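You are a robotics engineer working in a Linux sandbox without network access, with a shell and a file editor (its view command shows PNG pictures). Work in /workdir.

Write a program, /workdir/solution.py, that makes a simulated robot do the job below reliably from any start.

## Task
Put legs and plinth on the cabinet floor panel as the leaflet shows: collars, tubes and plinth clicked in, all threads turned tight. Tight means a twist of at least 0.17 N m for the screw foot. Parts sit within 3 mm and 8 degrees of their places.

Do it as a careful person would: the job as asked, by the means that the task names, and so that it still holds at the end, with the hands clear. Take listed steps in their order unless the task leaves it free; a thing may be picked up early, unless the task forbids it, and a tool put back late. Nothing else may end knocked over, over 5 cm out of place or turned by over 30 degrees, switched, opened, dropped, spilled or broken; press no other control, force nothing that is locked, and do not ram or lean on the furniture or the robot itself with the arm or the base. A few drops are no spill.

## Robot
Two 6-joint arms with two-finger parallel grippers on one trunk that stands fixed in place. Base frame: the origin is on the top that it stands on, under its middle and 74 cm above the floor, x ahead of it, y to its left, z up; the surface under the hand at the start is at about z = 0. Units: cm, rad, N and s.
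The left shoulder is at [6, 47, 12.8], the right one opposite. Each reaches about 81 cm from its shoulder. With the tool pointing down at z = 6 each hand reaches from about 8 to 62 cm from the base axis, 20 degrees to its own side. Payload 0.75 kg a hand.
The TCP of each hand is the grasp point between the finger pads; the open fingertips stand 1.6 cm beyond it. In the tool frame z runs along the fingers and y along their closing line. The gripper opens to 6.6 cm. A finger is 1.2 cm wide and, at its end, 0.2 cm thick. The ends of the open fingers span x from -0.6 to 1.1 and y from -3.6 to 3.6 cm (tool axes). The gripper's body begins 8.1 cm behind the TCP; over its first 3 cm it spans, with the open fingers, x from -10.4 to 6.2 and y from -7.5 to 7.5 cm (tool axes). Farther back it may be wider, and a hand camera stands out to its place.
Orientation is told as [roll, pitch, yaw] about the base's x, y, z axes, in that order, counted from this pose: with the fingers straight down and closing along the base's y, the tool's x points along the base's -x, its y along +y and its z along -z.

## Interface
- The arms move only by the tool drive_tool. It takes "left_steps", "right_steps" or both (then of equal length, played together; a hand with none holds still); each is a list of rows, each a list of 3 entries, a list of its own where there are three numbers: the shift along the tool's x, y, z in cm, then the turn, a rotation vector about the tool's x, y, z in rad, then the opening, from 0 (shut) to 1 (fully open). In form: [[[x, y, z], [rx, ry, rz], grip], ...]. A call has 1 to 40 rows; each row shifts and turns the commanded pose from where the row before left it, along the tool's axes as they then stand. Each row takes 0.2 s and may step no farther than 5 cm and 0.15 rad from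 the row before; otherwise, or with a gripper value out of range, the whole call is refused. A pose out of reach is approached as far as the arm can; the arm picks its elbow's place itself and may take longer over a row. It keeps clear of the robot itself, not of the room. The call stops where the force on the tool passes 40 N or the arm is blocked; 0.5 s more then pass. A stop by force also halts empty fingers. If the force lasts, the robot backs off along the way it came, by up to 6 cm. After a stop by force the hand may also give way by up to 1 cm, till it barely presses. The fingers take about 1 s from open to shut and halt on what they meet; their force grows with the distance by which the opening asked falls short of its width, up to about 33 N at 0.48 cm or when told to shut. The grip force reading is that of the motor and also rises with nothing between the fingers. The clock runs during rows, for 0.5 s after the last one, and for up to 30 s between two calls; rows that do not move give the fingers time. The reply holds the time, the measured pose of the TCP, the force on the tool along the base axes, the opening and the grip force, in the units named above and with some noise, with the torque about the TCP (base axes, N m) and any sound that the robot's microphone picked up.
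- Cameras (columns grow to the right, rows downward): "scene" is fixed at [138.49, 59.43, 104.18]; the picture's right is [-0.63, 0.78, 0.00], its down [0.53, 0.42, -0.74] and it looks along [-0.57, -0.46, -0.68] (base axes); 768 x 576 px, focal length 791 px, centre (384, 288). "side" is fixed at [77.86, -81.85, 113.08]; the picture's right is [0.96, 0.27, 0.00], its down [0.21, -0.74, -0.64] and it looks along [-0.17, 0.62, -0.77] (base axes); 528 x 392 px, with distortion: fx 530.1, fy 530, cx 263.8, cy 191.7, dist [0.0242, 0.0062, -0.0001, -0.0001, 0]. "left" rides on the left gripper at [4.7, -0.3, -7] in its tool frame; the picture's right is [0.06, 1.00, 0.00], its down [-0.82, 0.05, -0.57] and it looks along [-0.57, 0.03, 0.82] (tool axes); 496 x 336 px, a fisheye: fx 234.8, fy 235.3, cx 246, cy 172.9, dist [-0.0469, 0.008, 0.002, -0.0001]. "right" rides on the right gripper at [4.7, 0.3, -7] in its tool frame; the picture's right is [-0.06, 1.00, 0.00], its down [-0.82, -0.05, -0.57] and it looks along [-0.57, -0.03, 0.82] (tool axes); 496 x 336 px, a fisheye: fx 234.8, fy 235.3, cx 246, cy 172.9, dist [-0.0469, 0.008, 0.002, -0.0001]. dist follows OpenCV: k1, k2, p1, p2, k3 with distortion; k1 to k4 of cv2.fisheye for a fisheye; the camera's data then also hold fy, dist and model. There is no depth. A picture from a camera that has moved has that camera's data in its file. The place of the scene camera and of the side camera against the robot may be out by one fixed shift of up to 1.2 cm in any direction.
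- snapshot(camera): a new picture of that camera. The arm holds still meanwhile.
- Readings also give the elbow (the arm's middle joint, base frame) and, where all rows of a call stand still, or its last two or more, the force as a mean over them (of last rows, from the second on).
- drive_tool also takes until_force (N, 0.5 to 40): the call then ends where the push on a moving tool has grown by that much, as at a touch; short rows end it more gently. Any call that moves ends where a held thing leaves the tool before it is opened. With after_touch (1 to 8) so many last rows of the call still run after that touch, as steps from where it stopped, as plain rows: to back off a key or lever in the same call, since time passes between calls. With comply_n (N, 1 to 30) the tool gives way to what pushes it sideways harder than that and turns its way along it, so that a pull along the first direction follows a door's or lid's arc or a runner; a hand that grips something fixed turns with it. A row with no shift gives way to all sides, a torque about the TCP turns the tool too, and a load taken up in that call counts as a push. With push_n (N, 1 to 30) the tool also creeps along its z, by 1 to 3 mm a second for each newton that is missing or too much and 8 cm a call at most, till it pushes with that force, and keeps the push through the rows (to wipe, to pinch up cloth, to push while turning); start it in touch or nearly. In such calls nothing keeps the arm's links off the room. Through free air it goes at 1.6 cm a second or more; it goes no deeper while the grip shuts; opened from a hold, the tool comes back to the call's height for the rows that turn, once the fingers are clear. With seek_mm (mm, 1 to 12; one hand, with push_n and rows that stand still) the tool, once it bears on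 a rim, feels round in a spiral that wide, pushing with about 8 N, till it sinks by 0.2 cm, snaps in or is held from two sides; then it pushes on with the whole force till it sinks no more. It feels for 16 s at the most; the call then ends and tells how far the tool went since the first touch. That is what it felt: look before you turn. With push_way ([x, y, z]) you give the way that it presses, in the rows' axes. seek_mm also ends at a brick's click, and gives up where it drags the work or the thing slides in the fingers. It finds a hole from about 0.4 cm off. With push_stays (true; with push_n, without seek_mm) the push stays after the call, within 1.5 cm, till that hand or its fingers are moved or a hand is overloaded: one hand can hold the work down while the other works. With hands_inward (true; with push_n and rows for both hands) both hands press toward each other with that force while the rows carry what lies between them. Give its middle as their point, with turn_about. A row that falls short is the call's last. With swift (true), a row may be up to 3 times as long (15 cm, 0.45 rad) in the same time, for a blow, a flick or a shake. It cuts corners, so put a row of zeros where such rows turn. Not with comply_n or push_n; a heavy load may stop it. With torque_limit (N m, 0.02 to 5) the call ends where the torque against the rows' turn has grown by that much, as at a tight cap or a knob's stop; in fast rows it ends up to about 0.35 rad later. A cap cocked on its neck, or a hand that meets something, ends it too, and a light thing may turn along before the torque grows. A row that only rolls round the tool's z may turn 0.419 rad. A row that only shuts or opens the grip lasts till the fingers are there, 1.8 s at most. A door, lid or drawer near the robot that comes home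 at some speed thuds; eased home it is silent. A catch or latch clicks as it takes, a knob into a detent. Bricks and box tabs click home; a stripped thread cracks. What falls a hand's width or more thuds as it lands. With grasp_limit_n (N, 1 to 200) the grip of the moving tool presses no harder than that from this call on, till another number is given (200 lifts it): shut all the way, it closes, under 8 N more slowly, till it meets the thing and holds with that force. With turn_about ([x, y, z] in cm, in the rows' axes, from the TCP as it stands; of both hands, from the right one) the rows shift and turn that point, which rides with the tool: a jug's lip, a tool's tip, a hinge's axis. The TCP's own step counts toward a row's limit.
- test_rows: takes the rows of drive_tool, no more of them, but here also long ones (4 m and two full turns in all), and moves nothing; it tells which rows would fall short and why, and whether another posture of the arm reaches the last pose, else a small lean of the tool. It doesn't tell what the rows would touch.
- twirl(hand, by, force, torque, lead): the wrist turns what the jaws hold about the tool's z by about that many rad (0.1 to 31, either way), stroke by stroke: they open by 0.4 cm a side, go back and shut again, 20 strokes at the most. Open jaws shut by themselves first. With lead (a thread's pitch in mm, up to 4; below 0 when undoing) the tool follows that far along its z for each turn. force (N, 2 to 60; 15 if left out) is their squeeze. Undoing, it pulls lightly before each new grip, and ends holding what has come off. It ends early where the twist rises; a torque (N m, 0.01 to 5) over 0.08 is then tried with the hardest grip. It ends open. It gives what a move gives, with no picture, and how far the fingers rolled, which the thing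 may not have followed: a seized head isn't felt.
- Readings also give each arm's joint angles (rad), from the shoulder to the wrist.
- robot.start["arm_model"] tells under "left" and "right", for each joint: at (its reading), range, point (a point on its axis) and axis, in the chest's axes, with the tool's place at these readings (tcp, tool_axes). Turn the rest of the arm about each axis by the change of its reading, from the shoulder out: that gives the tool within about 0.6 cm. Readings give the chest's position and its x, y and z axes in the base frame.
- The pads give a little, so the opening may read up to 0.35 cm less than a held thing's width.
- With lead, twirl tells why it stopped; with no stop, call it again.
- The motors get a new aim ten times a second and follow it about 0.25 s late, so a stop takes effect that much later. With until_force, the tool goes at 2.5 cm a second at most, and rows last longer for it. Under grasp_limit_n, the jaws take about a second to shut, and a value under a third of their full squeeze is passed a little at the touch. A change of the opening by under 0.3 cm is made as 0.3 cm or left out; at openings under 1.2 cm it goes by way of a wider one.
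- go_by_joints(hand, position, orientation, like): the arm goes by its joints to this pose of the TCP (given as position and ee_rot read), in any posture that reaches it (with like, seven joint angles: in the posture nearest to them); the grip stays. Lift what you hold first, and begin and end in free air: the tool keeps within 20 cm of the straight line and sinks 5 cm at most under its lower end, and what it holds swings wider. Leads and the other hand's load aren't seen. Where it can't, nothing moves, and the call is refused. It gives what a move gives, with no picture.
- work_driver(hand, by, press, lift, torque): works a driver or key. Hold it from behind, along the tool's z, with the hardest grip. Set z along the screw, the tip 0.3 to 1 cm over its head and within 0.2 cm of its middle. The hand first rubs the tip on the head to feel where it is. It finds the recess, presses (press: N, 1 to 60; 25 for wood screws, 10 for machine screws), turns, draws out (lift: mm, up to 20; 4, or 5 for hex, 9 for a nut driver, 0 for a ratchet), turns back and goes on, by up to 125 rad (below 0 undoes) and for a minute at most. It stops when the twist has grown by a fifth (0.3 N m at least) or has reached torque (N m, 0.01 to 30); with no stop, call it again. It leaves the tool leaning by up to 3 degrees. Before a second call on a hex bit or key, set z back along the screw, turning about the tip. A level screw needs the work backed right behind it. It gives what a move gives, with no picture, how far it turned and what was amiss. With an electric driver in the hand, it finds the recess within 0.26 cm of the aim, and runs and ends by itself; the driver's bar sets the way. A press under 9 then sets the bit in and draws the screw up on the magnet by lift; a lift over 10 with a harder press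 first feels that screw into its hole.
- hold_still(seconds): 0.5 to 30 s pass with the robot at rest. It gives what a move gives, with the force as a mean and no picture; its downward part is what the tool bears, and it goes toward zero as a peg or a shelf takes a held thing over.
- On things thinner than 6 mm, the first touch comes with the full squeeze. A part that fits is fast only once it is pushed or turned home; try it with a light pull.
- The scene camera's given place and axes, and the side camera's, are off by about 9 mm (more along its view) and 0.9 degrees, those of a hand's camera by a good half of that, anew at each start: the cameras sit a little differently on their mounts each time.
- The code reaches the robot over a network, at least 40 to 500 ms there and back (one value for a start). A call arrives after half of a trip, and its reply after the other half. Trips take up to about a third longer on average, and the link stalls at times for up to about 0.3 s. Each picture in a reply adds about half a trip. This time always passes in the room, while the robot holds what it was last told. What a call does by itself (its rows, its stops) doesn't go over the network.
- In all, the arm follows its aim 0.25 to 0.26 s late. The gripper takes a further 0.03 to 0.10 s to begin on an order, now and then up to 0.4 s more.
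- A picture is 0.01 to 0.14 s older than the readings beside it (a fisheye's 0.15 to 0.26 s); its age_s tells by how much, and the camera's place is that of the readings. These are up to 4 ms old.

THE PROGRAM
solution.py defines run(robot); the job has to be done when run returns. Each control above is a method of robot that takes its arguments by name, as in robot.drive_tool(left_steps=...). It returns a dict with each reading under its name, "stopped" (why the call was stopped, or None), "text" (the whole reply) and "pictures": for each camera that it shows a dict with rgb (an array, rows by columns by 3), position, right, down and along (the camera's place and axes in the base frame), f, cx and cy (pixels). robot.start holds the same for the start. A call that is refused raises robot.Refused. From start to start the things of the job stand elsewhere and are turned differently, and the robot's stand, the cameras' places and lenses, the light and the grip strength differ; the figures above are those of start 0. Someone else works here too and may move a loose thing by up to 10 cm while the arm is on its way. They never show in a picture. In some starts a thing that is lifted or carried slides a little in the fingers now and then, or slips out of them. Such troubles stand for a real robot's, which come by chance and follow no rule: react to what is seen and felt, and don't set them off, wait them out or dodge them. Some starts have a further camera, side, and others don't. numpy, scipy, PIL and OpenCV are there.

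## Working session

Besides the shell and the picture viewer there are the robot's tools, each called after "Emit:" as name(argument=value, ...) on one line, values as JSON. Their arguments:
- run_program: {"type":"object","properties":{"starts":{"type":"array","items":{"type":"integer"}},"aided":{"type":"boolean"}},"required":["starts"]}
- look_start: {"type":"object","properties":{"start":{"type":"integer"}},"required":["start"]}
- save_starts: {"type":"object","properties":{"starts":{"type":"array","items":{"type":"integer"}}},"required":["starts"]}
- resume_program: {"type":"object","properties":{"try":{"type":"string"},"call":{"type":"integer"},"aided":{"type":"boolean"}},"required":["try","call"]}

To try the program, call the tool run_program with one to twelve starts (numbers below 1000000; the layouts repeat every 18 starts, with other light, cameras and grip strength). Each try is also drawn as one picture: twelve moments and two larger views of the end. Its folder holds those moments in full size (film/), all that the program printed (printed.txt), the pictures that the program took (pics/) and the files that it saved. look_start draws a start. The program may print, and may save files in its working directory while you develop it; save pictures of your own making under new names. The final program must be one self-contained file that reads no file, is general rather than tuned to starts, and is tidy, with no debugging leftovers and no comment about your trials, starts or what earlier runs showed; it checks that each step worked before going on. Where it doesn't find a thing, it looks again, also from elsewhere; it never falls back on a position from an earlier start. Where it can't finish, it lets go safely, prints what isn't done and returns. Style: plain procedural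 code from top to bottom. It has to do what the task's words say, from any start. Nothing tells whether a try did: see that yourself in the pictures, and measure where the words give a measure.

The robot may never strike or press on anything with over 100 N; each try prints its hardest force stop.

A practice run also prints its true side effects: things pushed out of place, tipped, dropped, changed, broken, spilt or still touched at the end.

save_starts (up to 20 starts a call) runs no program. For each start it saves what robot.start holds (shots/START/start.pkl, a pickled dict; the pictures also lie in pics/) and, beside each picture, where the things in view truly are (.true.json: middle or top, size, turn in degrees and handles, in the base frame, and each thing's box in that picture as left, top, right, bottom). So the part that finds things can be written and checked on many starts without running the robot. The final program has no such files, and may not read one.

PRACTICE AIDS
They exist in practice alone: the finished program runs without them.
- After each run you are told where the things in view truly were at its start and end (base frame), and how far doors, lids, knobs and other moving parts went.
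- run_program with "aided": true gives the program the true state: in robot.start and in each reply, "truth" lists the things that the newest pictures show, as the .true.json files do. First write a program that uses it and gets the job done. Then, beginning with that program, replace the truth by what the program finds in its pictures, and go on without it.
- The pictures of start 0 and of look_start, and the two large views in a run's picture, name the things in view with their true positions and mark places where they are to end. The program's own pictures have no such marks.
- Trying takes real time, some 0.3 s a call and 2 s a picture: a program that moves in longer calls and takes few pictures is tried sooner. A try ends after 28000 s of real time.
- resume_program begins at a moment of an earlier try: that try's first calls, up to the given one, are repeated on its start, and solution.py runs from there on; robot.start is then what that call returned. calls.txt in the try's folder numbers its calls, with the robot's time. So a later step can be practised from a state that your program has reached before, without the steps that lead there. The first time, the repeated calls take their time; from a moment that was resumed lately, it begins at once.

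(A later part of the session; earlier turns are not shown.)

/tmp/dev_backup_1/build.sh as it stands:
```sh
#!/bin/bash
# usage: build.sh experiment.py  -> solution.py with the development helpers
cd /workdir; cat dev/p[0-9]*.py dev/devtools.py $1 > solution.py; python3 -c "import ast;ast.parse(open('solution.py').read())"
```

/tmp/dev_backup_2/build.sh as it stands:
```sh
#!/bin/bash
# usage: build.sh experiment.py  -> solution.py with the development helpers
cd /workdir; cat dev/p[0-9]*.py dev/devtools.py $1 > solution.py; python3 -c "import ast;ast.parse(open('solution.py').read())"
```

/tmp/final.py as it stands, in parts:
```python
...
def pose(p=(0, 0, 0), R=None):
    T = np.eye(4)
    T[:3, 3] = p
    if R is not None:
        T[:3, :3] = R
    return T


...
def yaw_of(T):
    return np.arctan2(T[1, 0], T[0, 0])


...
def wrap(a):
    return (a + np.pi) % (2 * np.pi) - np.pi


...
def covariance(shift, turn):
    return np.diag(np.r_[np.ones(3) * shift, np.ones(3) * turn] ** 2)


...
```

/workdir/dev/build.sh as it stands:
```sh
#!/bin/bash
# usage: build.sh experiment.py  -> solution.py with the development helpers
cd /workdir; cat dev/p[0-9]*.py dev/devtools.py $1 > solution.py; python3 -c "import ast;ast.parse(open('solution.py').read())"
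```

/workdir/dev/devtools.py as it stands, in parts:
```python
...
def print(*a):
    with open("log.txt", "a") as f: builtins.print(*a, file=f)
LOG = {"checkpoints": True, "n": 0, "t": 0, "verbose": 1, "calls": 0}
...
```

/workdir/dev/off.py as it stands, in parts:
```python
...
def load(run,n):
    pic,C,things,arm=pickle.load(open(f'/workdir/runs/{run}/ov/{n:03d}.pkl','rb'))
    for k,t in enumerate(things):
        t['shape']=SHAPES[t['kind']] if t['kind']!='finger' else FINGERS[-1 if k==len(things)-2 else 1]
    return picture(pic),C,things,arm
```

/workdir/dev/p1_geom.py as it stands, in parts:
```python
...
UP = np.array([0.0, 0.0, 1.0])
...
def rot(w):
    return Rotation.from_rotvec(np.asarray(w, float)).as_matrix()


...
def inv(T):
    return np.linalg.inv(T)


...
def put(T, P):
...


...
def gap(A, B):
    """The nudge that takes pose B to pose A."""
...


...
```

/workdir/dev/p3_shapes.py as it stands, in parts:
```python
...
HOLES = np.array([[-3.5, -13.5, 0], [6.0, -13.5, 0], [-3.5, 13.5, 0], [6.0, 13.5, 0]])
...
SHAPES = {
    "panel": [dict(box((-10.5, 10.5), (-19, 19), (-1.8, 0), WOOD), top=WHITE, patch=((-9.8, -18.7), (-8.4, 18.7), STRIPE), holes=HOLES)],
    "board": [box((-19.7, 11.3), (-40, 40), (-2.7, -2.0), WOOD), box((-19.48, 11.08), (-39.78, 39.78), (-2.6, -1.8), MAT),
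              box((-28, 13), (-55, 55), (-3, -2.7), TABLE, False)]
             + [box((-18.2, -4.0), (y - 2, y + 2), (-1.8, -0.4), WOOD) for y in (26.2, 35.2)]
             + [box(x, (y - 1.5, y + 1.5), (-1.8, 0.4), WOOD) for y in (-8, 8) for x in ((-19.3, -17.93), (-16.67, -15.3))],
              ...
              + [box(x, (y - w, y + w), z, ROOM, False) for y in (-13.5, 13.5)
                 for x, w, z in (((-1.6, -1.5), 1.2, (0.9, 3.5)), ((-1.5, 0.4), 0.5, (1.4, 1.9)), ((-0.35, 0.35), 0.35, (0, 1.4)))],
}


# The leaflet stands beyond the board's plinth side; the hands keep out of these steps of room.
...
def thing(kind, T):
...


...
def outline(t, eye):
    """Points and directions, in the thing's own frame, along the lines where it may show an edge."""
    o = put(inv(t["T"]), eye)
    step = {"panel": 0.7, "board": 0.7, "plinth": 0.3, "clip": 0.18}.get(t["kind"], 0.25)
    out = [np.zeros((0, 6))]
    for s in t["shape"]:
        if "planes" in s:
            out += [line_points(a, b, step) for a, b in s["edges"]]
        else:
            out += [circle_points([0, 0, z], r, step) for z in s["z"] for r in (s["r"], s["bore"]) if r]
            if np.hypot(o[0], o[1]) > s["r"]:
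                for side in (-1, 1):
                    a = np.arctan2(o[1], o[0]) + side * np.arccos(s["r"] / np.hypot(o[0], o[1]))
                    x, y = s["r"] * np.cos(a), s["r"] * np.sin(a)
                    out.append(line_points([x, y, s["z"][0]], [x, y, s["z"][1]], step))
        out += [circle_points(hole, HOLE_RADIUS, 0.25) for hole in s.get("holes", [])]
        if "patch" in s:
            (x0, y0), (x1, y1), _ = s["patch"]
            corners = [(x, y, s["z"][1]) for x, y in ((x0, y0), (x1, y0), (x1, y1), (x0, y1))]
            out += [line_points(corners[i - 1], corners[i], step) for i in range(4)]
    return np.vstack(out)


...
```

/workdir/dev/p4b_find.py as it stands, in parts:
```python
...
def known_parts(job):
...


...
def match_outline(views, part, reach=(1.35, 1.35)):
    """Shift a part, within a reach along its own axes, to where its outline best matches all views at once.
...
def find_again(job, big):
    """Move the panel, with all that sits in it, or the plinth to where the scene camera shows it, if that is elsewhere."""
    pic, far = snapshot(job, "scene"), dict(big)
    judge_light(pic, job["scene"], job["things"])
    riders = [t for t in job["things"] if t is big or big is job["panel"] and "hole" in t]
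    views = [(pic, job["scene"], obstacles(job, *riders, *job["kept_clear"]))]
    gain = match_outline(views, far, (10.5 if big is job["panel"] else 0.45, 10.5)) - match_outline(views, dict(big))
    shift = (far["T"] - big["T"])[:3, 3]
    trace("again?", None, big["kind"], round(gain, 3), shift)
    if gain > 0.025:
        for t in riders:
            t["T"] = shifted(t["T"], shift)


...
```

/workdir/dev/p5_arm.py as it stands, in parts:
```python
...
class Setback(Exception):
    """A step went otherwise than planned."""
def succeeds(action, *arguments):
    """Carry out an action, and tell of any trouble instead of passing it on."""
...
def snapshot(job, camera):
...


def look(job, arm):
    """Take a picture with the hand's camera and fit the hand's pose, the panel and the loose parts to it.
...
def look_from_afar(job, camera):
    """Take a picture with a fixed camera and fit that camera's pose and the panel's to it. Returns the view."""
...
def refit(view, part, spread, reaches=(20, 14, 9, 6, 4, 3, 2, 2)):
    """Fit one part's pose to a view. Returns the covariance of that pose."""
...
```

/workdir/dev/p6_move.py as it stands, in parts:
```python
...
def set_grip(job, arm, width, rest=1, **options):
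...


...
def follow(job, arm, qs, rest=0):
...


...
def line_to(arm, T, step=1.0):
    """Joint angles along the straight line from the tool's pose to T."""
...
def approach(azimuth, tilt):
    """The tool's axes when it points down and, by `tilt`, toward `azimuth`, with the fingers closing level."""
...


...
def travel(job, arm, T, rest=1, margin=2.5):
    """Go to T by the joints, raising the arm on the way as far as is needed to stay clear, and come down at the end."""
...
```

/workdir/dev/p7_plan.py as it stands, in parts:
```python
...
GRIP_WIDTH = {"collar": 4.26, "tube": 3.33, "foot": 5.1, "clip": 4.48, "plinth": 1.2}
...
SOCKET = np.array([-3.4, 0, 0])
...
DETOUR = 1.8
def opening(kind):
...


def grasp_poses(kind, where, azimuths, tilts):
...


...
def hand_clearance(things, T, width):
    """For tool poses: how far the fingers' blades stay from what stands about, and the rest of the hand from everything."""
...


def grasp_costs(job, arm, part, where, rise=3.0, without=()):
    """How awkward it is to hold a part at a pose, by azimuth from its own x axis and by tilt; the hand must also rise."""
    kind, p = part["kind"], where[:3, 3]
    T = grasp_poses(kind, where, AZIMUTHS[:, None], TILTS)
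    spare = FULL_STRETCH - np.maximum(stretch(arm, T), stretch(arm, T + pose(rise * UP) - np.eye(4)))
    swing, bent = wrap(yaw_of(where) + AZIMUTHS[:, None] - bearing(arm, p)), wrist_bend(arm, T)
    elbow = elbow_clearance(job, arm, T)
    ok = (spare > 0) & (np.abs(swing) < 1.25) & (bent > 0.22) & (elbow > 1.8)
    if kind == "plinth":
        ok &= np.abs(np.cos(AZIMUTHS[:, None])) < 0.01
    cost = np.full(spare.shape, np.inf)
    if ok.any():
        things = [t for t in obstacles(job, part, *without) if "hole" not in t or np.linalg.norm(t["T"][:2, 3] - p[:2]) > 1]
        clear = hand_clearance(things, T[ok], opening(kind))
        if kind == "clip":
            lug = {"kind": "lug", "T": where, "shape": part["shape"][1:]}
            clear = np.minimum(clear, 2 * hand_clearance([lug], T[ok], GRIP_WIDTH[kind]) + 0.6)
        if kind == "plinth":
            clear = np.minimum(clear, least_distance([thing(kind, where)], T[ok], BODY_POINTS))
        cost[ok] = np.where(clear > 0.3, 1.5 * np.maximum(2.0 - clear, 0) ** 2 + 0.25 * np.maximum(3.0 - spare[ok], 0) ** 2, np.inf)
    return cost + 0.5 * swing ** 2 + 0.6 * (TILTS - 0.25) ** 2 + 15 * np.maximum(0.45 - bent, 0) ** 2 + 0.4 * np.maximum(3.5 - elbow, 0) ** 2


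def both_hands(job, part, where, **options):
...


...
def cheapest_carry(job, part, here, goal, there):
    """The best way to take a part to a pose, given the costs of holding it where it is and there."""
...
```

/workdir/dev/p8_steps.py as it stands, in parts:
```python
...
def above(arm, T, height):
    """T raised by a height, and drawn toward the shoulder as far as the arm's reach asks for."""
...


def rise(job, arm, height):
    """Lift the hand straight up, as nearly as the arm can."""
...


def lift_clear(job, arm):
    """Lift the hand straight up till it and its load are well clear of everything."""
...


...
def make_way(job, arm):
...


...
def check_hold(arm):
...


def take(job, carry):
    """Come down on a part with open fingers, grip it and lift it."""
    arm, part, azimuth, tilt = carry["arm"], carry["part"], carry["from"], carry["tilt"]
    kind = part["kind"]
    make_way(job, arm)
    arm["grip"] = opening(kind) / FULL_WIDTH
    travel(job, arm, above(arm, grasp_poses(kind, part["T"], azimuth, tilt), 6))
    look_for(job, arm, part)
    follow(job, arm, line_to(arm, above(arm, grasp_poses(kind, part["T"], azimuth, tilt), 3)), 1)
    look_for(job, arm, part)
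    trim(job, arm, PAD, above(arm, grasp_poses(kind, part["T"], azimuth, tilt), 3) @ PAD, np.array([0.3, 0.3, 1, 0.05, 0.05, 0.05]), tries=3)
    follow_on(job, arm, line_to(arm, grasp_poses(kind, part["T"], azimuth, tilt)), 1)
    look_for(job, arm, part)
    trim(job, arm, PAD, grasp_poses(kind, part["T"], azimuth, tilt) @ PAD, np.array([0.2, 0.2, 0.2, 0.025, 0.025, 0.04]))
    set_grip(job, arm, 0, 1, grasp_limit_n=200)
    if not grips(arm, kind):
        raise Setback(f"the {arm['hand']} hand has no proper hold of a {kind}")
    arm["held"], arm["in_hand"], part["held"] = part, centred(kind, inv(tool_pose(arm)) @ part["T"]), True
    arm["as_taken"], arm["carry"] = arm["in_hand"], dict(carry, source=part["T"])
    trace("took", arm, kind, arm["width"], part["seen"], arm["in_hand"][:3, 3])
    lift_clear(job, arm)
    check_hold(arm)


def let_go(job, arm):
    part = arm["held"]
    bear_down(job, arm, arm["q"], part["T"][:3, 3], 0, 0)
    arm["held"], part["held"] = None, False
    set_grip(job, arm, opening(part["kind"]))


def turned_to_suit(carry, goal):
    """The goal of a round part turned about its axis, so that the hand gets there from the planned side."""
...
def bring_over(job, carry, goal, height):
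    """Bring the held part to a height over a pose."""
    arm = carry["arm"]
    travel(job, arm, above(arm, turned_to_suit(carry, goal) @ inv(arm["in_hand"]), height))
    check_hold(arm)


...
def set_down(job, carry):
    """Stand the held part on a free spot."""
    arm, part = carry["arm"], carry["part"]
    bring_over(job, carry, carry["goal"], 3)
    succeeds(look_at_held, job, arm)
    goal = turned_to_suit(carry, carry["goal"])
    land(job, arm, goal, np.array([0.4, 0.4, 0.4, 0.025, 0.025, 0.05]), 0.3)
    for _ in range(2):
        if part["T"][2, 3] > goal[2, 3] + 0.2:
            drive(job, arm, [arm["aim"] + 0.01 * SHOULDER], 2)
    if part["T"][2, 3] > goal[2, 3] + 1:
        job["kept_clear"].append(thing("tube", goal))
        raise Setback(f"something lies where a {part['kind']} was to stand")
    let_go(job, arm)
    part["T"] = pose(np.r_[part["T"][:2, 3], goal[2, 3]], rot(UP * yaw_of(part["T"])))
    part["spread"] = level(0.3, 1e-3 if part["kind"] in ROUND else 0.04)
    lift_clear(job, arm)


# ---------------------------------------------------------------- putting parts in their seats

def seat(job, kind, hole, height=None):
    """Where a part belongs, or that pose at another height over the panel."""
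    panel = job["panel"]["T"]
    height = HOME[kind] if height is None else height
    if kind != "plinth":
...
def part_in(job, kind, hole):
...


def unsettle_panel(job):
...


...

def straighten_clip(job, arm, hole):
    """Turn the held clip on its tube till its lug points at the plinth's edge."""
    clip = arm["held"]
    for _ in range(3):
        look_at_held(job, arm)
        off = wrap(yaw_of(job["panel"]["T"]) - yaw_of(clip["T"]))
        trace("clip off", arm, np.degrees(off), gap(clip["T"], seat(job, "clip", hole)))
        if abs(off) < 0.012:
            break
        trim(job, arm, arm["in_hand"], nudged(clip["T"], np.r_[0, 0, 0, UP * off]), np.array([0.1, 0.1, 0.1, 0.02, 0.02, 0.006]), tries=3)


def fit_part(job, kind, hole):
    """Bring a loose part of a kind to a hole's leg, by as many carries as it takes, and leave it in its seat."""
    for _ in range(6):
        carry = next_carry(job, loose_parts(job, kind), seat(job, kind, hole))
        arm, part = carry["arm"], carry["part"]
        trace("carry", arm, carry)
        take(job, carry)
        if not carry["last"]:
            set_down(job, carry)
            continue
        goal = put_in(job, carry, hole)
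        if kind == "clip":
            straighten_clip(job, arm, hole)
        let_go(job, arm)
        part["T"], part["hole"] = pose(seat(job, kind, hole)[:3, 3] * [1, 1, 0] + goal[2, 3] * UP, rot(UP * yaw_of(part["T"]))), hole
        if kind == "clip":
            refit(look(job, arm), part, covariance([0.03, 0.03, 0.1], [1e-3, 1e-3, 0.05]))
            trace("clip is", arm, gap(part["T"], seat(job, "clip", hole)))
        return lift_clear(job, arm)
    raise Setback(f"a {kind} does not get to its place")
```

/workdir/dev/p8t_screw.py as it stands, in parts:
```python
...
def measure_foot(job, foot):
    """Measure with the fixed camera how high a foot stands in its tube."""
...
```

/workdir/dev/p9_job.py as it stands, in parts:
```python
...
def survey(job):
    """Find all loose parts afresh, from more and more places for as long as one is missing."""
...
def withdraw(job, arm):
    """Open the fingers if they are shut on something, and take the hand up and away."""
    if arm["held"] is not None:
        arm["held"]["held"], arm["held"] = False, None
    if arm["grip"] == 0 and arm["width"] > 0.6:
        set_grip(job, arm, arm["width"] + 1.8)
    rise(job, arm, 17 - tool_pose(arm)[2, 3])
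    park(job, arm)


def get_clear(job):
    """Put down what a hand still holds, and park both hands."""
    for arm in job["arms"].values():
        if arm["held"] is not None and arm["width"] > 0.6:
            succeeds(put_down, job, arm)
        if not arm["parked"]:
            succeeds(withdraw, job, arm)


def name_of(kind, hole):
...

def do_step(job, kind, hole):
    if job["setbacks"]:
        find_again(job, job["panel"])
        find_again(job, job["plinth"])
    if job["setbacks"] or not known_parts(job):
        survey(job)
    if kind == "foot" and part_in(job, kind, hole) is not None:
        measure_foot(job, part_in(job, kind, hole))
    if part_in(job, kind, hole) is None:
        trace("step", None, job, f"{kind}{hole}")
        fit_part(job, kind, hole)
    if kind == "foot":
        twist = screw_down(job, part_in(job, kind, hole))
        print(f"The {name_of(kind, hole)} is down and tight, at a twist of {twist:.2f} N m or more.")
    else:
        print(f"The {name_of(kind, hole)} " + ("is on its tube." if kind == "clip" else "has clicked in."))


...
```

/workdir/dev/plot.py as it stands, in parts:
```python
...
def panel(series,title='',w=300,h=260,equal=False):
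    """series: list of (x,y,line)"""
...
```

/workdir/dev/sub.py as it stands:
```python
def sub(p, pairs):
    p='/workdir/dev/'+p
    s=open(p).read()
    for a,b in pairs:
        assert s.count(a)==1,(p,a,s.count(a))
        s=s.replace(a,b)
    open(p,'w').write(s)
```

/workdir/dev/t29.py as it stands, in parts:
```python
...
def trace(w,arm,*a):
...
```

```bash
cd /workdir/dev; cat sub.py; cat > /tmp/ed1.py <<'E'
import sys; sys.path.insert(0,'/workdir/dev')
from sub import sub
sub('p4b_find.py',[("    if gain > 0.025:\n","    if gain > 0.1:\n")])
sub('p7_plan.py',[('''            lug = {"kind": "lug", "T": where, "shape": part["shape"][1:]}
            clear = np.minimum(clear, 2 * hand_clearance([lug], T[ok], GRIP_WIDTH[kind]) + 0.6)
''','''            feet = [t for t in job["things"] if t["kind"] == "foot" and "hole" in t]
            clear = np.minimum(clear, 2 * hand_clearance([thing("lug", where)] + feet, T[ok], GRIP_WIDTH[kind]) + 0.6)
''')])
sub('p3_shapes.py',[('''(-0.35, 0.35), 0.35, (0, 1.4)))],
}
''','''(-0.35, 0.35), 0.35, (0, 1.4)))],
}
SHAPES["lug"] = SHAPES["clip"][1:]
'''),('''"plinth": 0.3, "clip": 0.18}''','''"plinth": 0.3, "clip": 0.18, "lug": 0.18}''')])
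sub('p8_steps.py',[('''def take(job, carry):
    """Come down on a part with open fingers, grip it and lift it."""
''','''def take_hold(job, carry, height=6):
    """Come down on a part from a height with open fingers, and grip it."""
'''),('''grasp_poses(kind, part["T"], azimuth, tilt), 6))''','''grasp_poses(kind, part["T"], azimuth, tilt), height))'''),
('''arm["in_hand"][:3, 3])
    lift_clear(job, arm)
    check_hold(arm)
''','''arm["in_hand"][:3, 3])
'''),
('''        take(job, carry)
''','''        take_hold(job, carry)
        lift_clear(job, arm)
        check_hold(arm)
'''),
('''        let_go(job, arm)
        part["T"], part["hole"] = pose(seat(job, kind, hole)[:3, 3] * [1, 1, 0] + goal[2, 3] * UP, rot(UP * yaw_of(part["T"]))), hole
        if kind == "clip":
            refit(look(job, arm), part, covariance([0.03, 0.03, 0.1], [1e-3, 1e-3, 0.05]))
            trace("clip is", arm, gap(part["T"], seat(job, "clip", hole)))
        return lift_clear(job, arm)
    raise Setback(f"a {kind} does not get to its place")
''','''        return leave_in_seat(job, arm, hole, goal[2, 3])
    raise Setback(f"a {kind} does not get to its place")
'''),
('''        arm, part = carry["arm"], carry["part"]
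        trace("carry", arm, carry)
''','''        arm = carry["arm"]
        trace("carry", arm, carry)
'''),
('''        off = wrap(yaw_of(job["panel"]["T"]) - yaw_of(clip["T"]))
''','''        off = askew(job, clip)
'''),
('''def straighten_clip(job, arm, hole):
''','''def askew(job, clip):
    """The turn that would point a clip's lug at the plinth's edge."""
    return wrap(yaw_of(job["panel"]["T"]) - yaw_of(clip["T"]))


def straighten_clip(job, arm):
'''),
('''np.degrees(off), gap(clip["T"], seat(job, "clip", hole)))''','''np.degrees(off))'''),
('''            straighten_clip(job, arm, hole)
''','''            straighten_clip(job, arm)
'''),
('''def fit_part(job, kind, hole):
''','''def leave_in_seat(job, arm, hole, height):
    part = arm["held"]
    let_go(job, arm)
    part["T"], part["hole"] = pose(np.r_[seat(job, part["kind"], hole)[:2, 3], height], rot(UP * yaw_of(part["T"]))), hole
    if part["kind"] == "clip":
        refit(look(job, arm), part, ON_TUBE)
        trace("clip is", arm, gap(part["T"], seat(job, "clip", hole)))
    lift_clear(job, arm)


def fit_part(job, kind, hole):
'''),
('''# ---------------------------------------------------------------- putting parts in their seats
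''','''# ---------------------------------------------------------------- putting parts in their seats

# The covariance of a clip's pose on its tube.
ON_TUBE = covariance([0.03, 0.03, 0.1], [1e-3, 1e-3, 0.05])

''')])
open('p8u_clips.py','w').write('''

# ---------------------------------------------------------------- keeping the clips straight

def look_at_lug(job, clip):
    """The view of a seated clip's lug from beyond the nearer end of the panel."""
    side = np.sign(HOLES[clip["hole"], 1])
    p = put(job["panel"]["T"], HOLES[clip["hole"]] + [SOCKET[0], 5 * side, 14])
    arm = min(job["arms"].values(), key=lambda arm: np.linalg.norm(p - arm["model"]["points"][1]))
    make_way(job, arm)
    arm["grip"] = 1.0
    travel(job, arm, above(arm, pose(p, approach(yaw_of(job["panel"]["T"]) - side * np.pi / 2, 0.3)), 0), 3)
    unsettle_panel(job)
    return look(job, arm)


def measure_clip(job, clip):
    """Turn a seated clip in the model to where the cameras show its lug. Returns how far it is askew."""
    views = [look_from_afar(job, "scene"), look_at_lug(job, clip)]
    bare = [(pic, C, [dict(t, shape=t["shape"][:1]) if t is clip else t for t in things]) for pic, C, things in views]
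    lugs = [thing("lug", clip["T"] @ pose(R=rot(UP * yaw))) for yaw in np.radians(np.arange(0, 360, 5))]
    scores = np.array([match_outline(bare, lug, (0, 0)) for lug in lugs])
    trace("lug", None, clip["hole"], 5 * scores.argmax(), round(scores.max(), 2), round(scores[0], 2))
    if scores.max() > scores[0] + 0.15:
        clip["T"] = lugs[scores.argmax()]["T"]
    refit(views[1], clip, ON_TUBE, (6, 4, 3, 2, 2))
    trace("askew", None, round(np.degrees(askew(job, clip)), 1))
    return askew(job, clip)


def turn_clip(job, clip, turn):
    """Grip a seated clip under its foot, and turn it by as much of an angle as one grip allows."""
    here, carries = both_hands(job, clip, clip["T"]), []
    for most in (0.4, 0.8):
        goal = clip["T"] @ pose(R=rot(UP * np.clip(turn, -most, most)))
        carries.append(cheapest_carry(job, clip, here, goal, both_hands(job, clip, goal)))
    carry = carries[int(carries[1]["cost"] < carries[0]["cost"] + DETOUR)]
    if not np.isfinite(carry["cost"]):
        raise Setback("no hand can turn a clip")
    arm = carry["arm"]
    trace("carry", arm, carry)
    take_hold(job, carry, 9)
    follow(job, arm, line_to(arm, pose(clip["T"][:3, 3], carry["goal"][:3, :3]) @ inv(arm["in_hand"])), 1)
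    unsettle_panel(job)
    if abs(askew(job, clip)) < 0.15:
        straighten_clip(job, arm)
    leave_in_seat(job, arm, clip["hole"], carry["goal"][2, 3])


def true_up(job, clip):
    """See that a clip still points at the plinth's edge, and turn it back if it does not."""
    for _ in range(8):
        turn = measure_clip(job, clip)
        if abs(turn) < 0.07:
            return
        turn_clip(job, clip, turn)
    raise Setback("a clip does not get straight")
''')
sub('p9_job.py',[('''        arm["held"]["held"], arm["held"] = False, None
''','''        arm["held"].update(held=False, T=arm["carry"]["source"])
        arm["held"] = None
'''),
('''        if arm["held"] is not None and arm["width"] > 0.6:
''','''        if arm["held"] is not None and "hole" not in arm["held"] and arm["width"] > 0.6:
'''),
('''        find_again(job, job["panel"])
        find_again(job, job["plinth"])
''','''        find_again(job, job["panel"])
'''),
('''    if part_in(job, kind, hole) is None:
        trace("step", None, job, f"{kind}{hole}")
''','''    clips = [t for t in job["things"] if t["kind"] == "clip" and kind == "plinth"]
    if part_in(job, kind, hole) is None:
        trace("step", None, job, f"{kind}{hole}")
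        if kind == "plinth":
            find_again(job, job["plinth"])
        for clip in clips:
            true_up(job, clip)
'''),
('''    if kind == "foot":
        twist =''','''    if any(abs(measure_clip(job, clip)) > 0.14 for clip in clips):
        raise Setback("a clip has turned away from the plinth")
    if kind == "foot":
        twist =''')])
E
python3 /tmp/ed1.py; sed -n '/^def do_step/,/^def assemble/p' p9_job.py
```

```text
def sub(p, pairs):
    p='/workdir/dev/'+p
    s=open(p).read()
    for a,b in pairs:
        assert s.count(a)==1,(p,a,s.count(a))
        s=s.replace(a,b)
    open(p,'w').write(s)
def do_step(job, kind, hole):
    if job["setbacks"]:
        find_again(job, job["panel"])
    if job["setbacks"] or not known_parts(job):
        survey(job)
    if kind == "foot" and part_in(job, kind, hole) is not None:
        measure_foot(job, part_in(job, kind, hole))
    clips = [t for t in job["things"] if t["kind"] == "clip" and kind == "plinth"]
    if part_in(job, kind, hole) is None:
        trace("step", None, job, f"{kind}{hole}")
        if kind == "plinth":
            find_again(job, job["plinth"])
        for clip in clips:
            true_up(job, clip)
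        fit_part(job, kind, hole)
    if any(abs(measure_clip(job, clip)) > 0.14 for clip in clips):
        raise Setback("a clip has turned away from the plinth")
    if kind == "foot":
        twist = screw_down(job, part_in(job, kind, hole))
        print(f"The {name_of(kind, hole)} is down and tight, at a twist of {twist:.2f} N m or more.")
    else:
        print(f"The {name_of(kind, hole)} " + ("is on its tube." if kind == "clip" else "has clicked in."))


def assemble(job, to_do):
```

```bash
cd /workdir/dev; cat > /tmp/ed2.py <<'E'
import sys; sys.path.insert(0,'/workdir/dev')
from sub import sub
s=open('p9_job.py').read()
a=s.index('def do_step'); b=s.index('def assemble')
s=s[:a]+'''def fit_leg_part(job, kind, hole):
    if part_in(job, kind, hole) is None:
        fit_part(job, kind, hole)
    elif kind == "foot":
        measure_foot(job, part_in(job, kind, hole))
    if kind == "foot":
        return f"is down and tight, at a twist of {screw_down(job, part_in(job, kind, hole)):.2f} N m or more"
    return "is on its tube" if kind == "clip" else "has clicked in"


def fit_plinth(job):
    clips = [t for t in job["things"] if t["kind"] == "clip"]
    if "hole" not in job["plinth"]:
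        find_again(job, job["plinth"])
        for clip in clips:
            true_up(job, clip)
        fit_part(job, "plinth", 0)
    if any(abs(measure_clip(job, clip)) > 0.14 for clip in clips):
        raise Setback("a clip has turned away from the plinth")
    return "has clicked in"


def do_step(job, kind, hole):
    if job["setbacks"]:
        find_again(job, job["panel"])
    if job["setbacks"] or not known_parts(job):
        survey(job)
    trace("step", None, job, f"{kind}{hole}")
    outcome = fit_plinth(job) if kind == "plinth" else fit_leg_part(job, kind, hole)
    print(f"The {name_of(kind, hole)} {outcome}.")


'''+s[b:]
open('p9_job.py','w').write(s)
E
python3 /tmp/ed2.py; cat > e18.py <<'E'
_clear = get_clear
def get_clear(job):
    truth_moved(job); _clear(job)
def truth_moved(job, only=""):
    r = job["robot"].snapshot(camera="scene")
    LOG["n"] += 1; cv2.imwrite(f"ov/{LOG['n']:03d}_setback.jpg", r["pictures"]["scene"]["rgb"][..., ::-1])
    print("   TRUTH", "; ".join(f"{t['name'].split()[-1]} {t['centre']} y{t['yaw']:.0f}" + (f" TILT {t['tilt']}" if t["tilt"] else "") for t in r.get("truth", []) if only in t["name"]))
STEPS = [(k, h) for k in ("collar", "tube", "clip", "foot") for h in (0, 2)] + [("plinth", 0)]
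def screw_down(job, foot): return 0
FAULT = {"n": 0}
_run, _plinth, _measure, _hold, _lift = run, fit_plinth, measure_clip, take_hold, lift_clear
def measure_clip(job, clip):
    r = _measure(job, clip); truth_moved(job, "plinth"); return r
def fit_plinth(job):
    if not FAULT["n"]:
        FAULT["n"] = 1
        for hole, angle in zip((0, 2), FAULT["turns"]):
            clip = part_in(job, "clip", hole); T = clip["T"]
            measure_clip(job, clip)
            for _ in range(6):
                left = wrap(np.radians(angle) + askew(job, clip))
                if abs(left) < 0.08: break
                print("FAULT turning", hole, np.degrees(left))
                s = straighten_clip; globals()["straighten_clip"] = lambda *a: None
                ok = succeeds(turn_clip, job, clip, left)
                globals()["straighten_clip"] = s
                if not ok: get_clear(job); break
            clip["T"] = pose(clip["T"][:3, 3], T[:3, :3])
        get_clear(job); print("FAULT done")
        if FAULT["mode"] % 3 == 1: FAULT["drop"] = 0.8
        if FAULT["mode"] % 3 == 2: job["plinth"]["T"] = job["plinth"]["T"] @ pose([0, -4, 0])
    return _plinth(job)
def lift_clear(job, arm):
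    if FAULT.get("drop") and arm["held"] is job["plinth"]:
        h = FAULT.pop("drop"); print("FAULT drop plinth")
        rise(job, arm, h); set_grip(job, arm, opening("plinth")); rise(job, arm, 7); set_grip(job, arm, 0)
    else:
        _lift(job, arm)
def run(robot):
    FAULT["mode"] = int(round(robot.start["left_position"][0] * 100)) % 8
    FAULT["turns"] = [(45, -10), (-60, 100), (170, 7), (-110, 25), (-8, 45), (-25, -150), (80, -45), (20, -85)][FAULT["mode"]]
    print("MODE", FAULT["mode"], FAULT["turns"]); _run(robot)
E
./build.sh dev/e18.py; cd ..; python3 - <<'E'
import pickle,glob
for f in sorted(glob.glob('shots/*/start.pkl')):
    s=pickle.load(open(f,'rb')); print(f.split('/')[1], int(round(s['left_position'][0]*100))%8, end=' | ')
E
```

```text
0 3 | 1 4 | 10 3 | 100 7 | 11 1 | 12 3 | 123456 0 | 13 7 | 14 6 | 15 6 | 16 2 | 17 1 | 18 1 | 19 5 | 2 6 | 20 5 | 21 7 | 213 6 | 22 0 | 23 1 | 27182 3 | 3 2 | 31337 2 | 4 1 | 41 0 | 4321 2 | 5 3 | 55555 1 | 58 2 | 6 1 | 7 0 | 700001 3 | 77 1 | 8 2 | 812345 5 | 9 2 | 900017 7 | 999 3 | 
```

Emit:
run_program(starts=[7,4,3,0,1,19,14,13], aided=true)

```text
start 7: the program ran to its end; ended at 768 s after 462 calls; force stops 0; side effects: none; picture: runs/033_start7/film.png
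truly, at the start (base frame, cm): plinth clip middle [63.5, 31.7, 1.7], turned 90.0 degrees; plinth clip middle [63.5, 40.7, 1.7], turned 90.0 degrees; leg collar middle [66.7, -20.5, 2.6], turned 90.0 degrees; leg tube middle [66.7, -29.5, 5.0], turned 90.0 degrees; screw foot middle [52.5, 31.7, 3.0], turned 90.0 degrees; leg collar middle [58.9, -29.5, 2.6], turned 90.0 degrees; leg tube middle [58.9, -20.5, 5.0], turned 90.0 degrees; screw foot middle [43.8, 31.7, 3.0], turned 90.0 degrees; leg collar middle [51.1, -20.5, 2.6], turned 90.0 degrees; leg tube middle [51.1, -29.5, 5.0], turned 90.0 degrees; screw foot middle [52.5, 40.7, 3.0], turned 90.0 degrees; leg collar middle [43.3, -29.5, 2.6], turned 90.0 degrees; leg tube middle [43.3, -20.5, 5.0], turned 90.0 degrees; screw foot middle [43.8, 40.7, 3.0], turned 90.0 degrees; plinth middle [42.9, 5.5, 5.5], turned 90.0 degrees; leg leaflet middle [20.1, 9.1, 13.3], turned 94.0 degrees
truly, at the end (base frame, cm): plinth clip middle [54.6, 18.9, 5.9], turned 90.0 degrees; plinth clip middle [54.7, -8.1, 5.9], turned 90.0 degrees; leg collar middle [55.7, 18.9, 3.4], turned 158.0 degrees; leg tube middle [55.6, -8.1, 7.2], turned 113.0 degrees; screw foot middle [52.5, 31.7, 3.0], turned 90.0 degrees; leg collar middle [58.9, -29.5, 2.6], turned 90.0 degrees; leg tube middle [55.7, 18.9, 7.2], turned 164.0 degrees; screw foot middle [43.8, 31.7, 3.0], turned 90.0 degrees; leg collar middle [51.1, -20.5, 2.6], turned 90.0 degrees; leg tube middle [51.1, -29.5, 5.0], turned 90.0 degrees; screw foot middle [55.7, 18.9, 11.5], turned 68.0 degrees; leg collar middle [55.6, -8.1, 3.4], turned 98.0 degrees; leg tube middle [43.3, -20.5, 5.0], turned 90.0 degrees; screw foot middle [55.6, -8.1, 11.5], turned 39.0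 degrees; plinth middle [51.1, 5.5, 7.3], turned 91.0 degrees; leg leaflet middle [20.1, 9.1, 13.3], turned 94.0 degrees

start 4: the program ran to its end; ended at 968 s after 603 calls; force stops 0; side effects: none; picture: runs/033_start4/film.png
truly, at the start (base frame, cm): plinth clip middle [63.5, 31.7, 1.7], turned 90.0 degrees; plinth clip middle [63.5, 40.7, 1.7], turned 90.0 degrees; leg collar middle [66.7, -20.5, 2.6], turned 90.0 degrees; leg tube middle [66.7, -29.5, 5.0], turned 90.0 degrees; screw foot middle [52.5, 31.7, 3.0], turned 90.0 degrees; leg collar middle [58.9, -29.5, 2.6], turned 90.0 degrees; leg tube middle [58.9, -20.5, 5.0], turned 90.0 degrees; screw foot middle [43.8, 31.7, 3.0], turned 90.0 degrees; leg collar middle [51.1, -20.5, 2.6], turned 90.0 degrees; leg tube middle [51.1, -29.5, 5.0], turned 90.0 degrees; screw foot middle [52.5, 40.7, 3.0], turned 90.0 degrees; leg collar middle [43.3, -29.5, 2.6], turned 90.0 degrees; leg tube middle [43.3, -20.5, 5.0], turned 90.0 degrees; screw foot middle [43.8, 40.7, 3.0], turned 90.0 degrees; plinth middle [42.9, 5.5, 5.5], turned 90.0 degrees; leg leaflet middle [18.5, 4.0, 13.3], turned 98.0 degrees
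truly, at the end (base frame, cm): plinth clip middle [54.8, -8.0, 5.9], turned 90.0 degrees; plinth clip middle [56.0, 18.0, 5.9], turned -168.0 degrees; leg collar middle [66.7, -20.5, 2.6], turned 90.0 degrees; leg tube middle [55.7, -8.0, 7.2], turned 114.0 degrees; screw foot middle [52.5, 31.7, 3.0], turned 90.0 degrees; leg collar middle [55.8, 19.0, 3.4], turned 118.0 degrees; leg tube middle [55.8, 19.0, 7.2], turned 133.0 degrees; screw foot middle [43.8, 31.7, 3.0], turned 90.0 degrees; leg collar middle [51.1, -20.5, 2.6], turned 90.0 degrees; leg tube middle [43.0, -39.0, 4.1], turned 82.0 degrees; screw foot middle [55.8, 19.0, 11.5], turned 68.0 degrees; leg collar middle [55.7, -8.0, 3.4], turned 83.0 degrees; leg tube middle [43.3, -20.5, 5.0], turned 90.0 degrees; screw foot middle [55.7, -8.1, 11.5], turned 45.0 degrees; plinth middle [42.9, 5.5, 5.5], turned 90.0 degrees; grey kit board middle [55.0, 5.5, 1.6], turned 90.0 degrees

start 3: the program ran to its end; ended at 1514 s after 930 calls; force stops 11, the hardest at 48 N; side effects: none; picture: runs/033_start3/film.png
truly, at the start (base frame, cm): plinth clip middle [63.5, 31.7, 1.7], turned 90.0 degrees; plinth clip middle [63.5, 40.7, 1.7], turned 90.0 degrees; leg collar middle [66.7, -20.5, 2.6], turned 90.0 degrees; leg tube middle [66.7, -29.5, 5.0], turned 90.0 degrees; screw foot middle [52.5, 31.7, 3.0], turned 90.0 degrees; leg collar middle [58.9, -29.5, 2.6], turned 90.0 degrees; leg tube middle [58.9, -20.5, 5.0], turned 90.0 degrees; screw foot middle [43.8, 31.7, 3.0], turned 90.0 degrees; leg collar middle [51.1, -20.5, 2.6], turned 90.0 degrees; leg tube middle [51.1, -29.5, 5.0], turned 90.0 degrees; screw foot middle [52.5, 40.7, 3.0], turned 90.0 degrees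; leg collar middle [43.3, -29.5, 2.6], turned 90.0 degrees; leg tube middle [43.3, -20.5, 5.0], turned 90.0 degrees; screw foot middle [43.8, 40.7, 3.0], turned 90.0 degrees; plinth middle [42.9, 5.5, 5.5], turned 90.0 degrees; leg leaflet middle [20.8, 3.4, 13.3], turned 79.0 degrees
truly, at the end (base frame, cm): plinth clip middle [54.3, -7.9, 5.9], turned 91.0 degrees; plinth clip middle [54.4, 19.2, 5.9], turned 90.0 degrees; leg collar middle [55.3, 19.1, 3.4], turned 165.0 degrees; leg tube middle [55.3, -7.9, 7.2], turned 112.0 degrees; screw foot middle [52.5, 31.7, 3.0], turned 90.0 degrees; leg collar middle [58.9, -29.5, 2.6], turned 90.0 degrees; leg tube middle [55.3, 19.1, 7.2], turned 118.0 degrees; screw foot middle [43.8, 31.7, 3.0], turned 90.0 degrees; leg collar middle [51.1, -20.5, 2.6], turned 90.0 degrees; leg tube middle [51.1, -29.5, 5.0], turned 90.0 degrees; screw foot middle [55.4, 19.1, 11.5], turned 68.0 degrees; leg collar middle [55.3, -7.9, 3.4], turned 109.0 degrees; leg tube middle [43.3, -20.5, 5.0], turned 90.0 degrees; screw foot middle [55.3, -7.9, 11.5], turned 80.0 degrees; plinth middle [42.9, 5.4, 5.5], turned 90.0 degrees; grey kit board middle [55.0, 5.5, 1.6], turned 90.0 degrees

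start 0: the program ran to its end; ended at 835 s after 484 calls; force stops 0; side effects: none; picture: runs/033_start0/film.png
truly, at the start (base frame, cm): plinth clip middle [63.5, 31.7, 1.7], turned 90.0 degrees; plinth clip middle [63.5, 40.7, 1.7], turned 90.0 degrees; leg collar middle [66.7, -20.5, 2.6], turned 90.0 degrees; leg tube middle [66.7, -29.5, 5.0], turned 90.0 degrees; screw foot middle [52.5, 31.7, 3.0], turned 90.0 degrees; leg collar middle [58.9, -29.5, 2.6], turned 90.0 degrees; leg tube middle [58.9, -20.5, 5.0], turned 90.0 degrees; screw foot middle [43.8, 31.7, 3.0], turned 90.0 degrees; leg collar middle [51.1, -20.5, 2.6], turned 90.0 degrees; leg tube middle [51.1, -29.5, 5.0], turned 90.0 degrees; screw foot middle [52.5, 40.7, 3.0], turned 90.0 degrees; leg collar middle [43.3, -29.5, 2.6], turned 90.0 degrees; leg tube middle [43.3, -20.5, 5.0], turned 90.0 degrees; screw foot middle [43.8, 40.7, 3.0], turned 90.0 degrees; plinth middle [42.9, 5.5, 5.5], turned 90.0 degrees; leg leaflet middle [20.3, 3.0, 13.3], turned 78.0 degrees
truly, at the end (base frame, cm): plinth clip middle [54.6, -8.0, 5.9], turned 90.0 degrees; plinth clip middle [54.6, 19.0, 5.9], turned 91.0 degrees; leg collar middle [55.7, 19.0, 3.4], turned 165.0 degrees; leg tube middle [55.5, -8.0, 7.2], turned 114.0 degrees; screw foot middle [52.5, 31.7, 3.0], turned 90.0 degrees; leg collar middle [58.9, -29.5, 2.6], turned 90.0 degrees; leg tube middle [55.7, 19.0, 7.2], turned 165.0 degrees; screw foot middle [43.8, 31.7, 3.0], turned 90.0 degrees; leg collar middle [51.1, -20.5, 2.6], turned 90.0 degrees; leg tube middle [51.1, -29.5, 5.0], turned 90.0 degrees; screw foot middle [55.7, 19.1, 11.5], turned 68.0 degrees; leg collar middle [55.5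, -8.0, 3.4], turned 98.0 degrees; leg tube middle [43.3, -20.5, 5.0], turned 90.0 degrees; screw foot middle [55.5, -8.0, 11.5], turned -7.0 degrees; plinth middle [51.0, 5.6, 7.3], turned 90.0 degrees; grey kit board middle [55.0, 5.5, 1.6], turned 90.0 degrees

start 1: the program ran to its end; ended at 915 s after 532 calls; force stops 0; side effects: none; picture: runs/033_start1/film.png
truly, at the start (base frame, cm): plinth clip middle [63.5, 31.7, 1.7], turned 90.0 degrees; plinth clip middle [63.5, 40.7, 1.7], turned 90.0 degrees; leg collar middle [66.7, -20.5, 2.6], turned 90.0 degrees; leg tube middle [66.7, -29.5, 5.0], turned 90.0 degrees; screw foot middle [52.5, 31.7, 3.0], turned 90.0 degrees; leg collar middle [58.9, -29.5, 2.6], turned 90.0 degrees; leg tube middle [58.9, -20.5, 5.0], turned 90.0 degrees; screw foot middle [43.8, 31.7, 3.0], turned 90.0 degrees; leg collar middle [51.1, -20.5, 2.6], turned 90.0 degrees; leg tube middle [51.1, -29.5, 5.0], turned 90.0 degrees; screw foot middle [52.5, 40.7, 3.0], turned 90.0 degrees; leg collar middle [43.3, -29.5, 2.6], turned 90.0 degrees; leg tube middle [43.3, -20.5, 5.0], turned 90.0 degrees; screw foot middle [43.8, 40.7, 3.0], turned 90.0 degrees; plinth middle [42.9, 5.5, 5.5], turned 90.0 degrees; leg leaflet middle [22.1, 3.2, 13.3], turned 86.0 degrees
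truly, at the end (base frame, cm): plinth clip middle [54.6, -8.0, 5.9], turned 88.0 degrees; plinth clip middle [54.6, 19.0, 5.9], turned 88.0 degrees; leg collar middle [55.7, 19.0, 3.4], turned 156.0 degrees; leg tube middle [55.6, -8.0, 7.2], turned 112.0 degrees; screw foot middle [52.5, 31.7, 3.0], turned 90.0 degrees; leg collar middle [58.9, -29.5, 2.6], turned 90.0 degrees; leg tube middle [55.7, 19.0, 7.2], turned 179.0 degrees; screw foot middle [43.8, 31.7, 3.0], turned 90.0 degrees; leg collar middle [51.1, -20.5, 2.6], turned 90.0 degrees; leg tube middle [51.1, -29.5, 5.0], turned 90.0 degrees; screw foot middle [55.6, 19.0, 11.5], turned 68.0 degrees; leg collar middle [55.6, -8.0, 3.4], turned 97.0 degrees; leg tube middle [43.3, -20.5, 5.0], turned 90.0 degrees; screw foot middle [55.6, -8.0, 11.5], turned 68.0 degrees; plinth middle [51.0, 5.5, 7.3], turned 90.0 degrees; grey kit board middle [55.0, 5.5, 1.6], turned 90.0 degrees

start 19: the program ran to its end; ended at 1031 s after 585 calls; force stops 0; side effects: none; picture: runs/033_start19/film.png
truly, at the start (base frame, cm): plinth clip middle [63.5, 31.7, 1.7], turned 90.0 degrees; plinth clip middle [63.5, 40.7, 1.7], turned 90.0 degrees; leg collar middle [66.7, -20.5, 2.6], turned 90.0 degrees; leg tube middle [66.7, -29.5, 5.0], turned 90.0 degrees; screw foot middle [52.5, 31.7, 3.0], turned 90.0 degrees; leg collar middle [58.9, -29.5, 2.6], turned 90.0 degrees; leg tube middle [58.9, -20.5, 5.0], turned 90.0 degrees; screw foot middle [43.8, 31.7, 3.0], turned 90.0 degrees; leg collar middle [51.1, -20.5, 2.6], turned 90.0 degrees; leg tube middle [51.1, -29.5, 5.0], turned 90.0 degrees; screw foot middle [52.5, 40.7, 3.0], turned 90.0 degrees; leg collar middle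 [43.3, -29.5, 2.6], turned 90.0 degrees; leg tube middle [43.3, -20.5, 5.0], turned 90.0 degrees; screw foot middle [43.8, 40.7, 3.0], turned 90.0 degrees; plinth middle [42.9, 5.5, 5.5], turned 90.0 degrees; leg leaflet middle [22.1, 3.2, 13.3], turned 86.0 degrees
truly, at the end (base frame, cm): plinth clip middle [55.2, 18.7, 5.9], turned 95.0 degrees; plinth clip middle [57.0, -8.2, 5.9], turned 94.0 degrees; leg collar middle [56.2, 18.8, 3.4], turned 163.0 degrees; leg tube middle [57.9, -8.2, 7.2], turned 119.0 degrees; screw foot middle [52.5, 31.7, 3.0], turned 90.0 degrees; leg collar middle [58.9, -29.5, 2.6], turned 90.0 degrees; leg tube middle [56.2, 18.8, 7.2], turned 177.0 degrees; screw foot middle [43.8, 31.7, 3.0], turned 90.0 degrees; leg collar middle [51.1, -20.5, 2.6], turned 90.0 degrees; leg tube middle [51.1, -29.5, 5.0], turned 90.0 degrees; screw foot middle [56.2, 18.8, 11.5], turned 73.0 degrees; leg collar middle [57.9, -8.2, 3.4], turned 114.0 degrees; leg tube middle [43.3, -20.5, 5.0], turned 90.0 degrees; screw foot middle [57.9, -8.2, 11.5], turned 31.0 degrees; plinth middle [52.5, 5.0, 7.3], turned 94.0 degrees; grey kit board middle [55.0, 5.5, 1.6], turned 90.0 degrees

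start 14: the program ran to its end; ended at 898 s after 494 calls; force stops 0; side effects: none; picture: runs/033_start14/film.png
truly, at the start (base frame, cm): plinth clip middle [63.5, 31.7, 1.7], turned 90.0 degrees; plinth clip middle [63.5, 40.7, 1.7], turned 90.0 degrees; leg collar middle [66.7, -20.5, 2.6], turned 90.0 degrees; leg tube middle [66.7, -29.5, 5.0], turned 90.0 degrees; screw foot middle [52.5, 31.7, 3.0], turned 90.0 degrees; leg collar middle [58.9, -29.5, 2.6], turned 90.0 degrees; leg tube middle [58.9, -20.5, 5.0], turned 90.0 degrees; screw foot middle [43.8, 31.7, 3.0], turned 90.0 degrees; leg collar middle [51.1, -20.5, 2.6], turned 90.0 degrees; leg tube middle [51.1, -29.5, 5.0], turned 90.0 degrees; screw foot middle [52.5, 40.7, 3.0], turned 90.0 degrees; leg collar middle [43.3, -29.5, 2.6], turned 90.0 degrees; leg tube middle [43.3, -20.5, 5.0], turned 90.0 degrees; screw foot middle [43.8, 40.7, 3.0], turned 90.0 degrees; plinth middle [42.9, 5.5, 5.5], turned 90.0 degrees; leg leaflet middle [20.9, 8.6, 13.3], turned 88.0 degrees
truly, at the end (base frame, cm): plinth clip middle [54.8, -8.0, 5.9], turned 90.0 degrees; plinth clip middle [54.6, 18.9, 5.9], turned 90.0 degrees; leg collar middle [55.6, 19.0, 3.4], turned 143.0 degrees; leg tube middle [55.7, -8.0, 7.2], turned 113.0 degrees; screw foot middle [52.5, 31.7, 3.0], turned 90.0 degrees; leg collar middle [58.9, -29.5, 2.6], turned 90.0 degrees; leg tube middle [55.6, 19.0, 7.2], turned 163.0 degrees; screw foot middle [43.8, 31.7, 3.0], turned 90.0 degrees; leg collar middle [51.1, -20.5, 2.6], turned 90.0 degrees; leg tube middle [51.1, -29.5, 5.0], turned 90.0 degrees; screw foot middle [55.6, 19.0, 11.5], turned 68.0 degrees; leg collar middle [55.7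, -8.0, 3.4], turned 82.0 degrees; leg tube middle [43.3, -20.5, 5.0], turned 90.0 degrees; screw foot middle [55.7, -8.0, 11.5], turned 67.0 degrees; plinth middle [51.1, 5.5, 7.3], turned 91.0 degrees; leg leaflet middle [20.9, 8.6, 13.3], turned 88.0 degrees

start 13: the program ran to its end; ended at 875 s after 507 calls; force stops 0; side effects: none; picture: runs/033_start13/film.png
truly, at the start (base frame, cm): plinth clip middle [63.5, 31.7, 1.7], turned 90.0 degrees; plinth clip middle [63.5, 40.7, 1.7], turned 90.0 degrees; leg collar middle [66.7, -20.5, 2.6], turned 90.0 degrees; leg tube middle [66.7, -29.5, 5.0], turned 90.0 degrees; screw foot middle [52.5, 31.7, 3.0], turned 90.0 degrees; leg collar middle [58.9, -29.5, 2.6], turned 90.0 degrees; leg tube middle [58.9, -20.5, 5.0], turned 90.0 degrees; screw foot middle [43.8, 31.7, 3.0], turned 90.0 degrees; leg collar middle [51.1, -20.5, 2.6], turned 90.0 degrees; leg tube middle [51.1, -29.5, 5.0], turned 90.0 degrees; screw foot middle [52.5, 40.7, 3.0], turned 90.0 degrees; leg collar middle [43.3, -29.5, 2.6], turned 90.0 degrees; leg tube middle [43.3, -20.5, 5.0], turned 90.0 degrees; screw foot middle [43.8, 40.7, 3.0], turned 90.0 degrees; plinth middle [42.9, 5.5, 5.5], turned 90.0 degrees; leg leaflet middle [16.3, 4.0, 13.3], turned 91.0 degrees
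truly, at the end (base frame, cm): plinth clip middle [55.1, 18.9, 5.9], turned 91.0 degrees; plinth clip middle [54.9, -8.1, 5.9], turned 90.0 degrees; leg collar middle [56.0, 18.9, 3.4], turned 173.0 degrees; leg tube middle [55.8, -8.1, 7.2], turned 113.0 degrees; screw foot middle [52.6, 31.7, 3.0], turned 90.0 degrees; leg collar middle [58.9, -29.5, 2.6], turned 90.0 degrees; leg tube middle [56.0, 18.9, 7.2], turned 164.0 degrees; screw foot middle [43.9, 31.7, 3.0], turned 90.0 degrees; leg collar middle [51.1, -20.5, 2.6], turned 90.0 degrees; leg tube middle [51.1, -29.5, 5.0], turned 90.0 degrees; screw foot middle [56.0, 18.9, 11.5], turned 68.0 degrees; leg collar middle [55.8, -8.1, 3.4], turned 97.0 degrees; leg tube middle [43.3, -20.5, 5.0], turned 90.0 degrees; screw foot middle [55.8, -8.1, 11.5], turned 45.0 degrees; plinth middle [51.3, 5.4, 7.3], turned 89.0 degrees; grey kit board middle [55.0, 5.5, 1.6], turned 90.0 degrees
```

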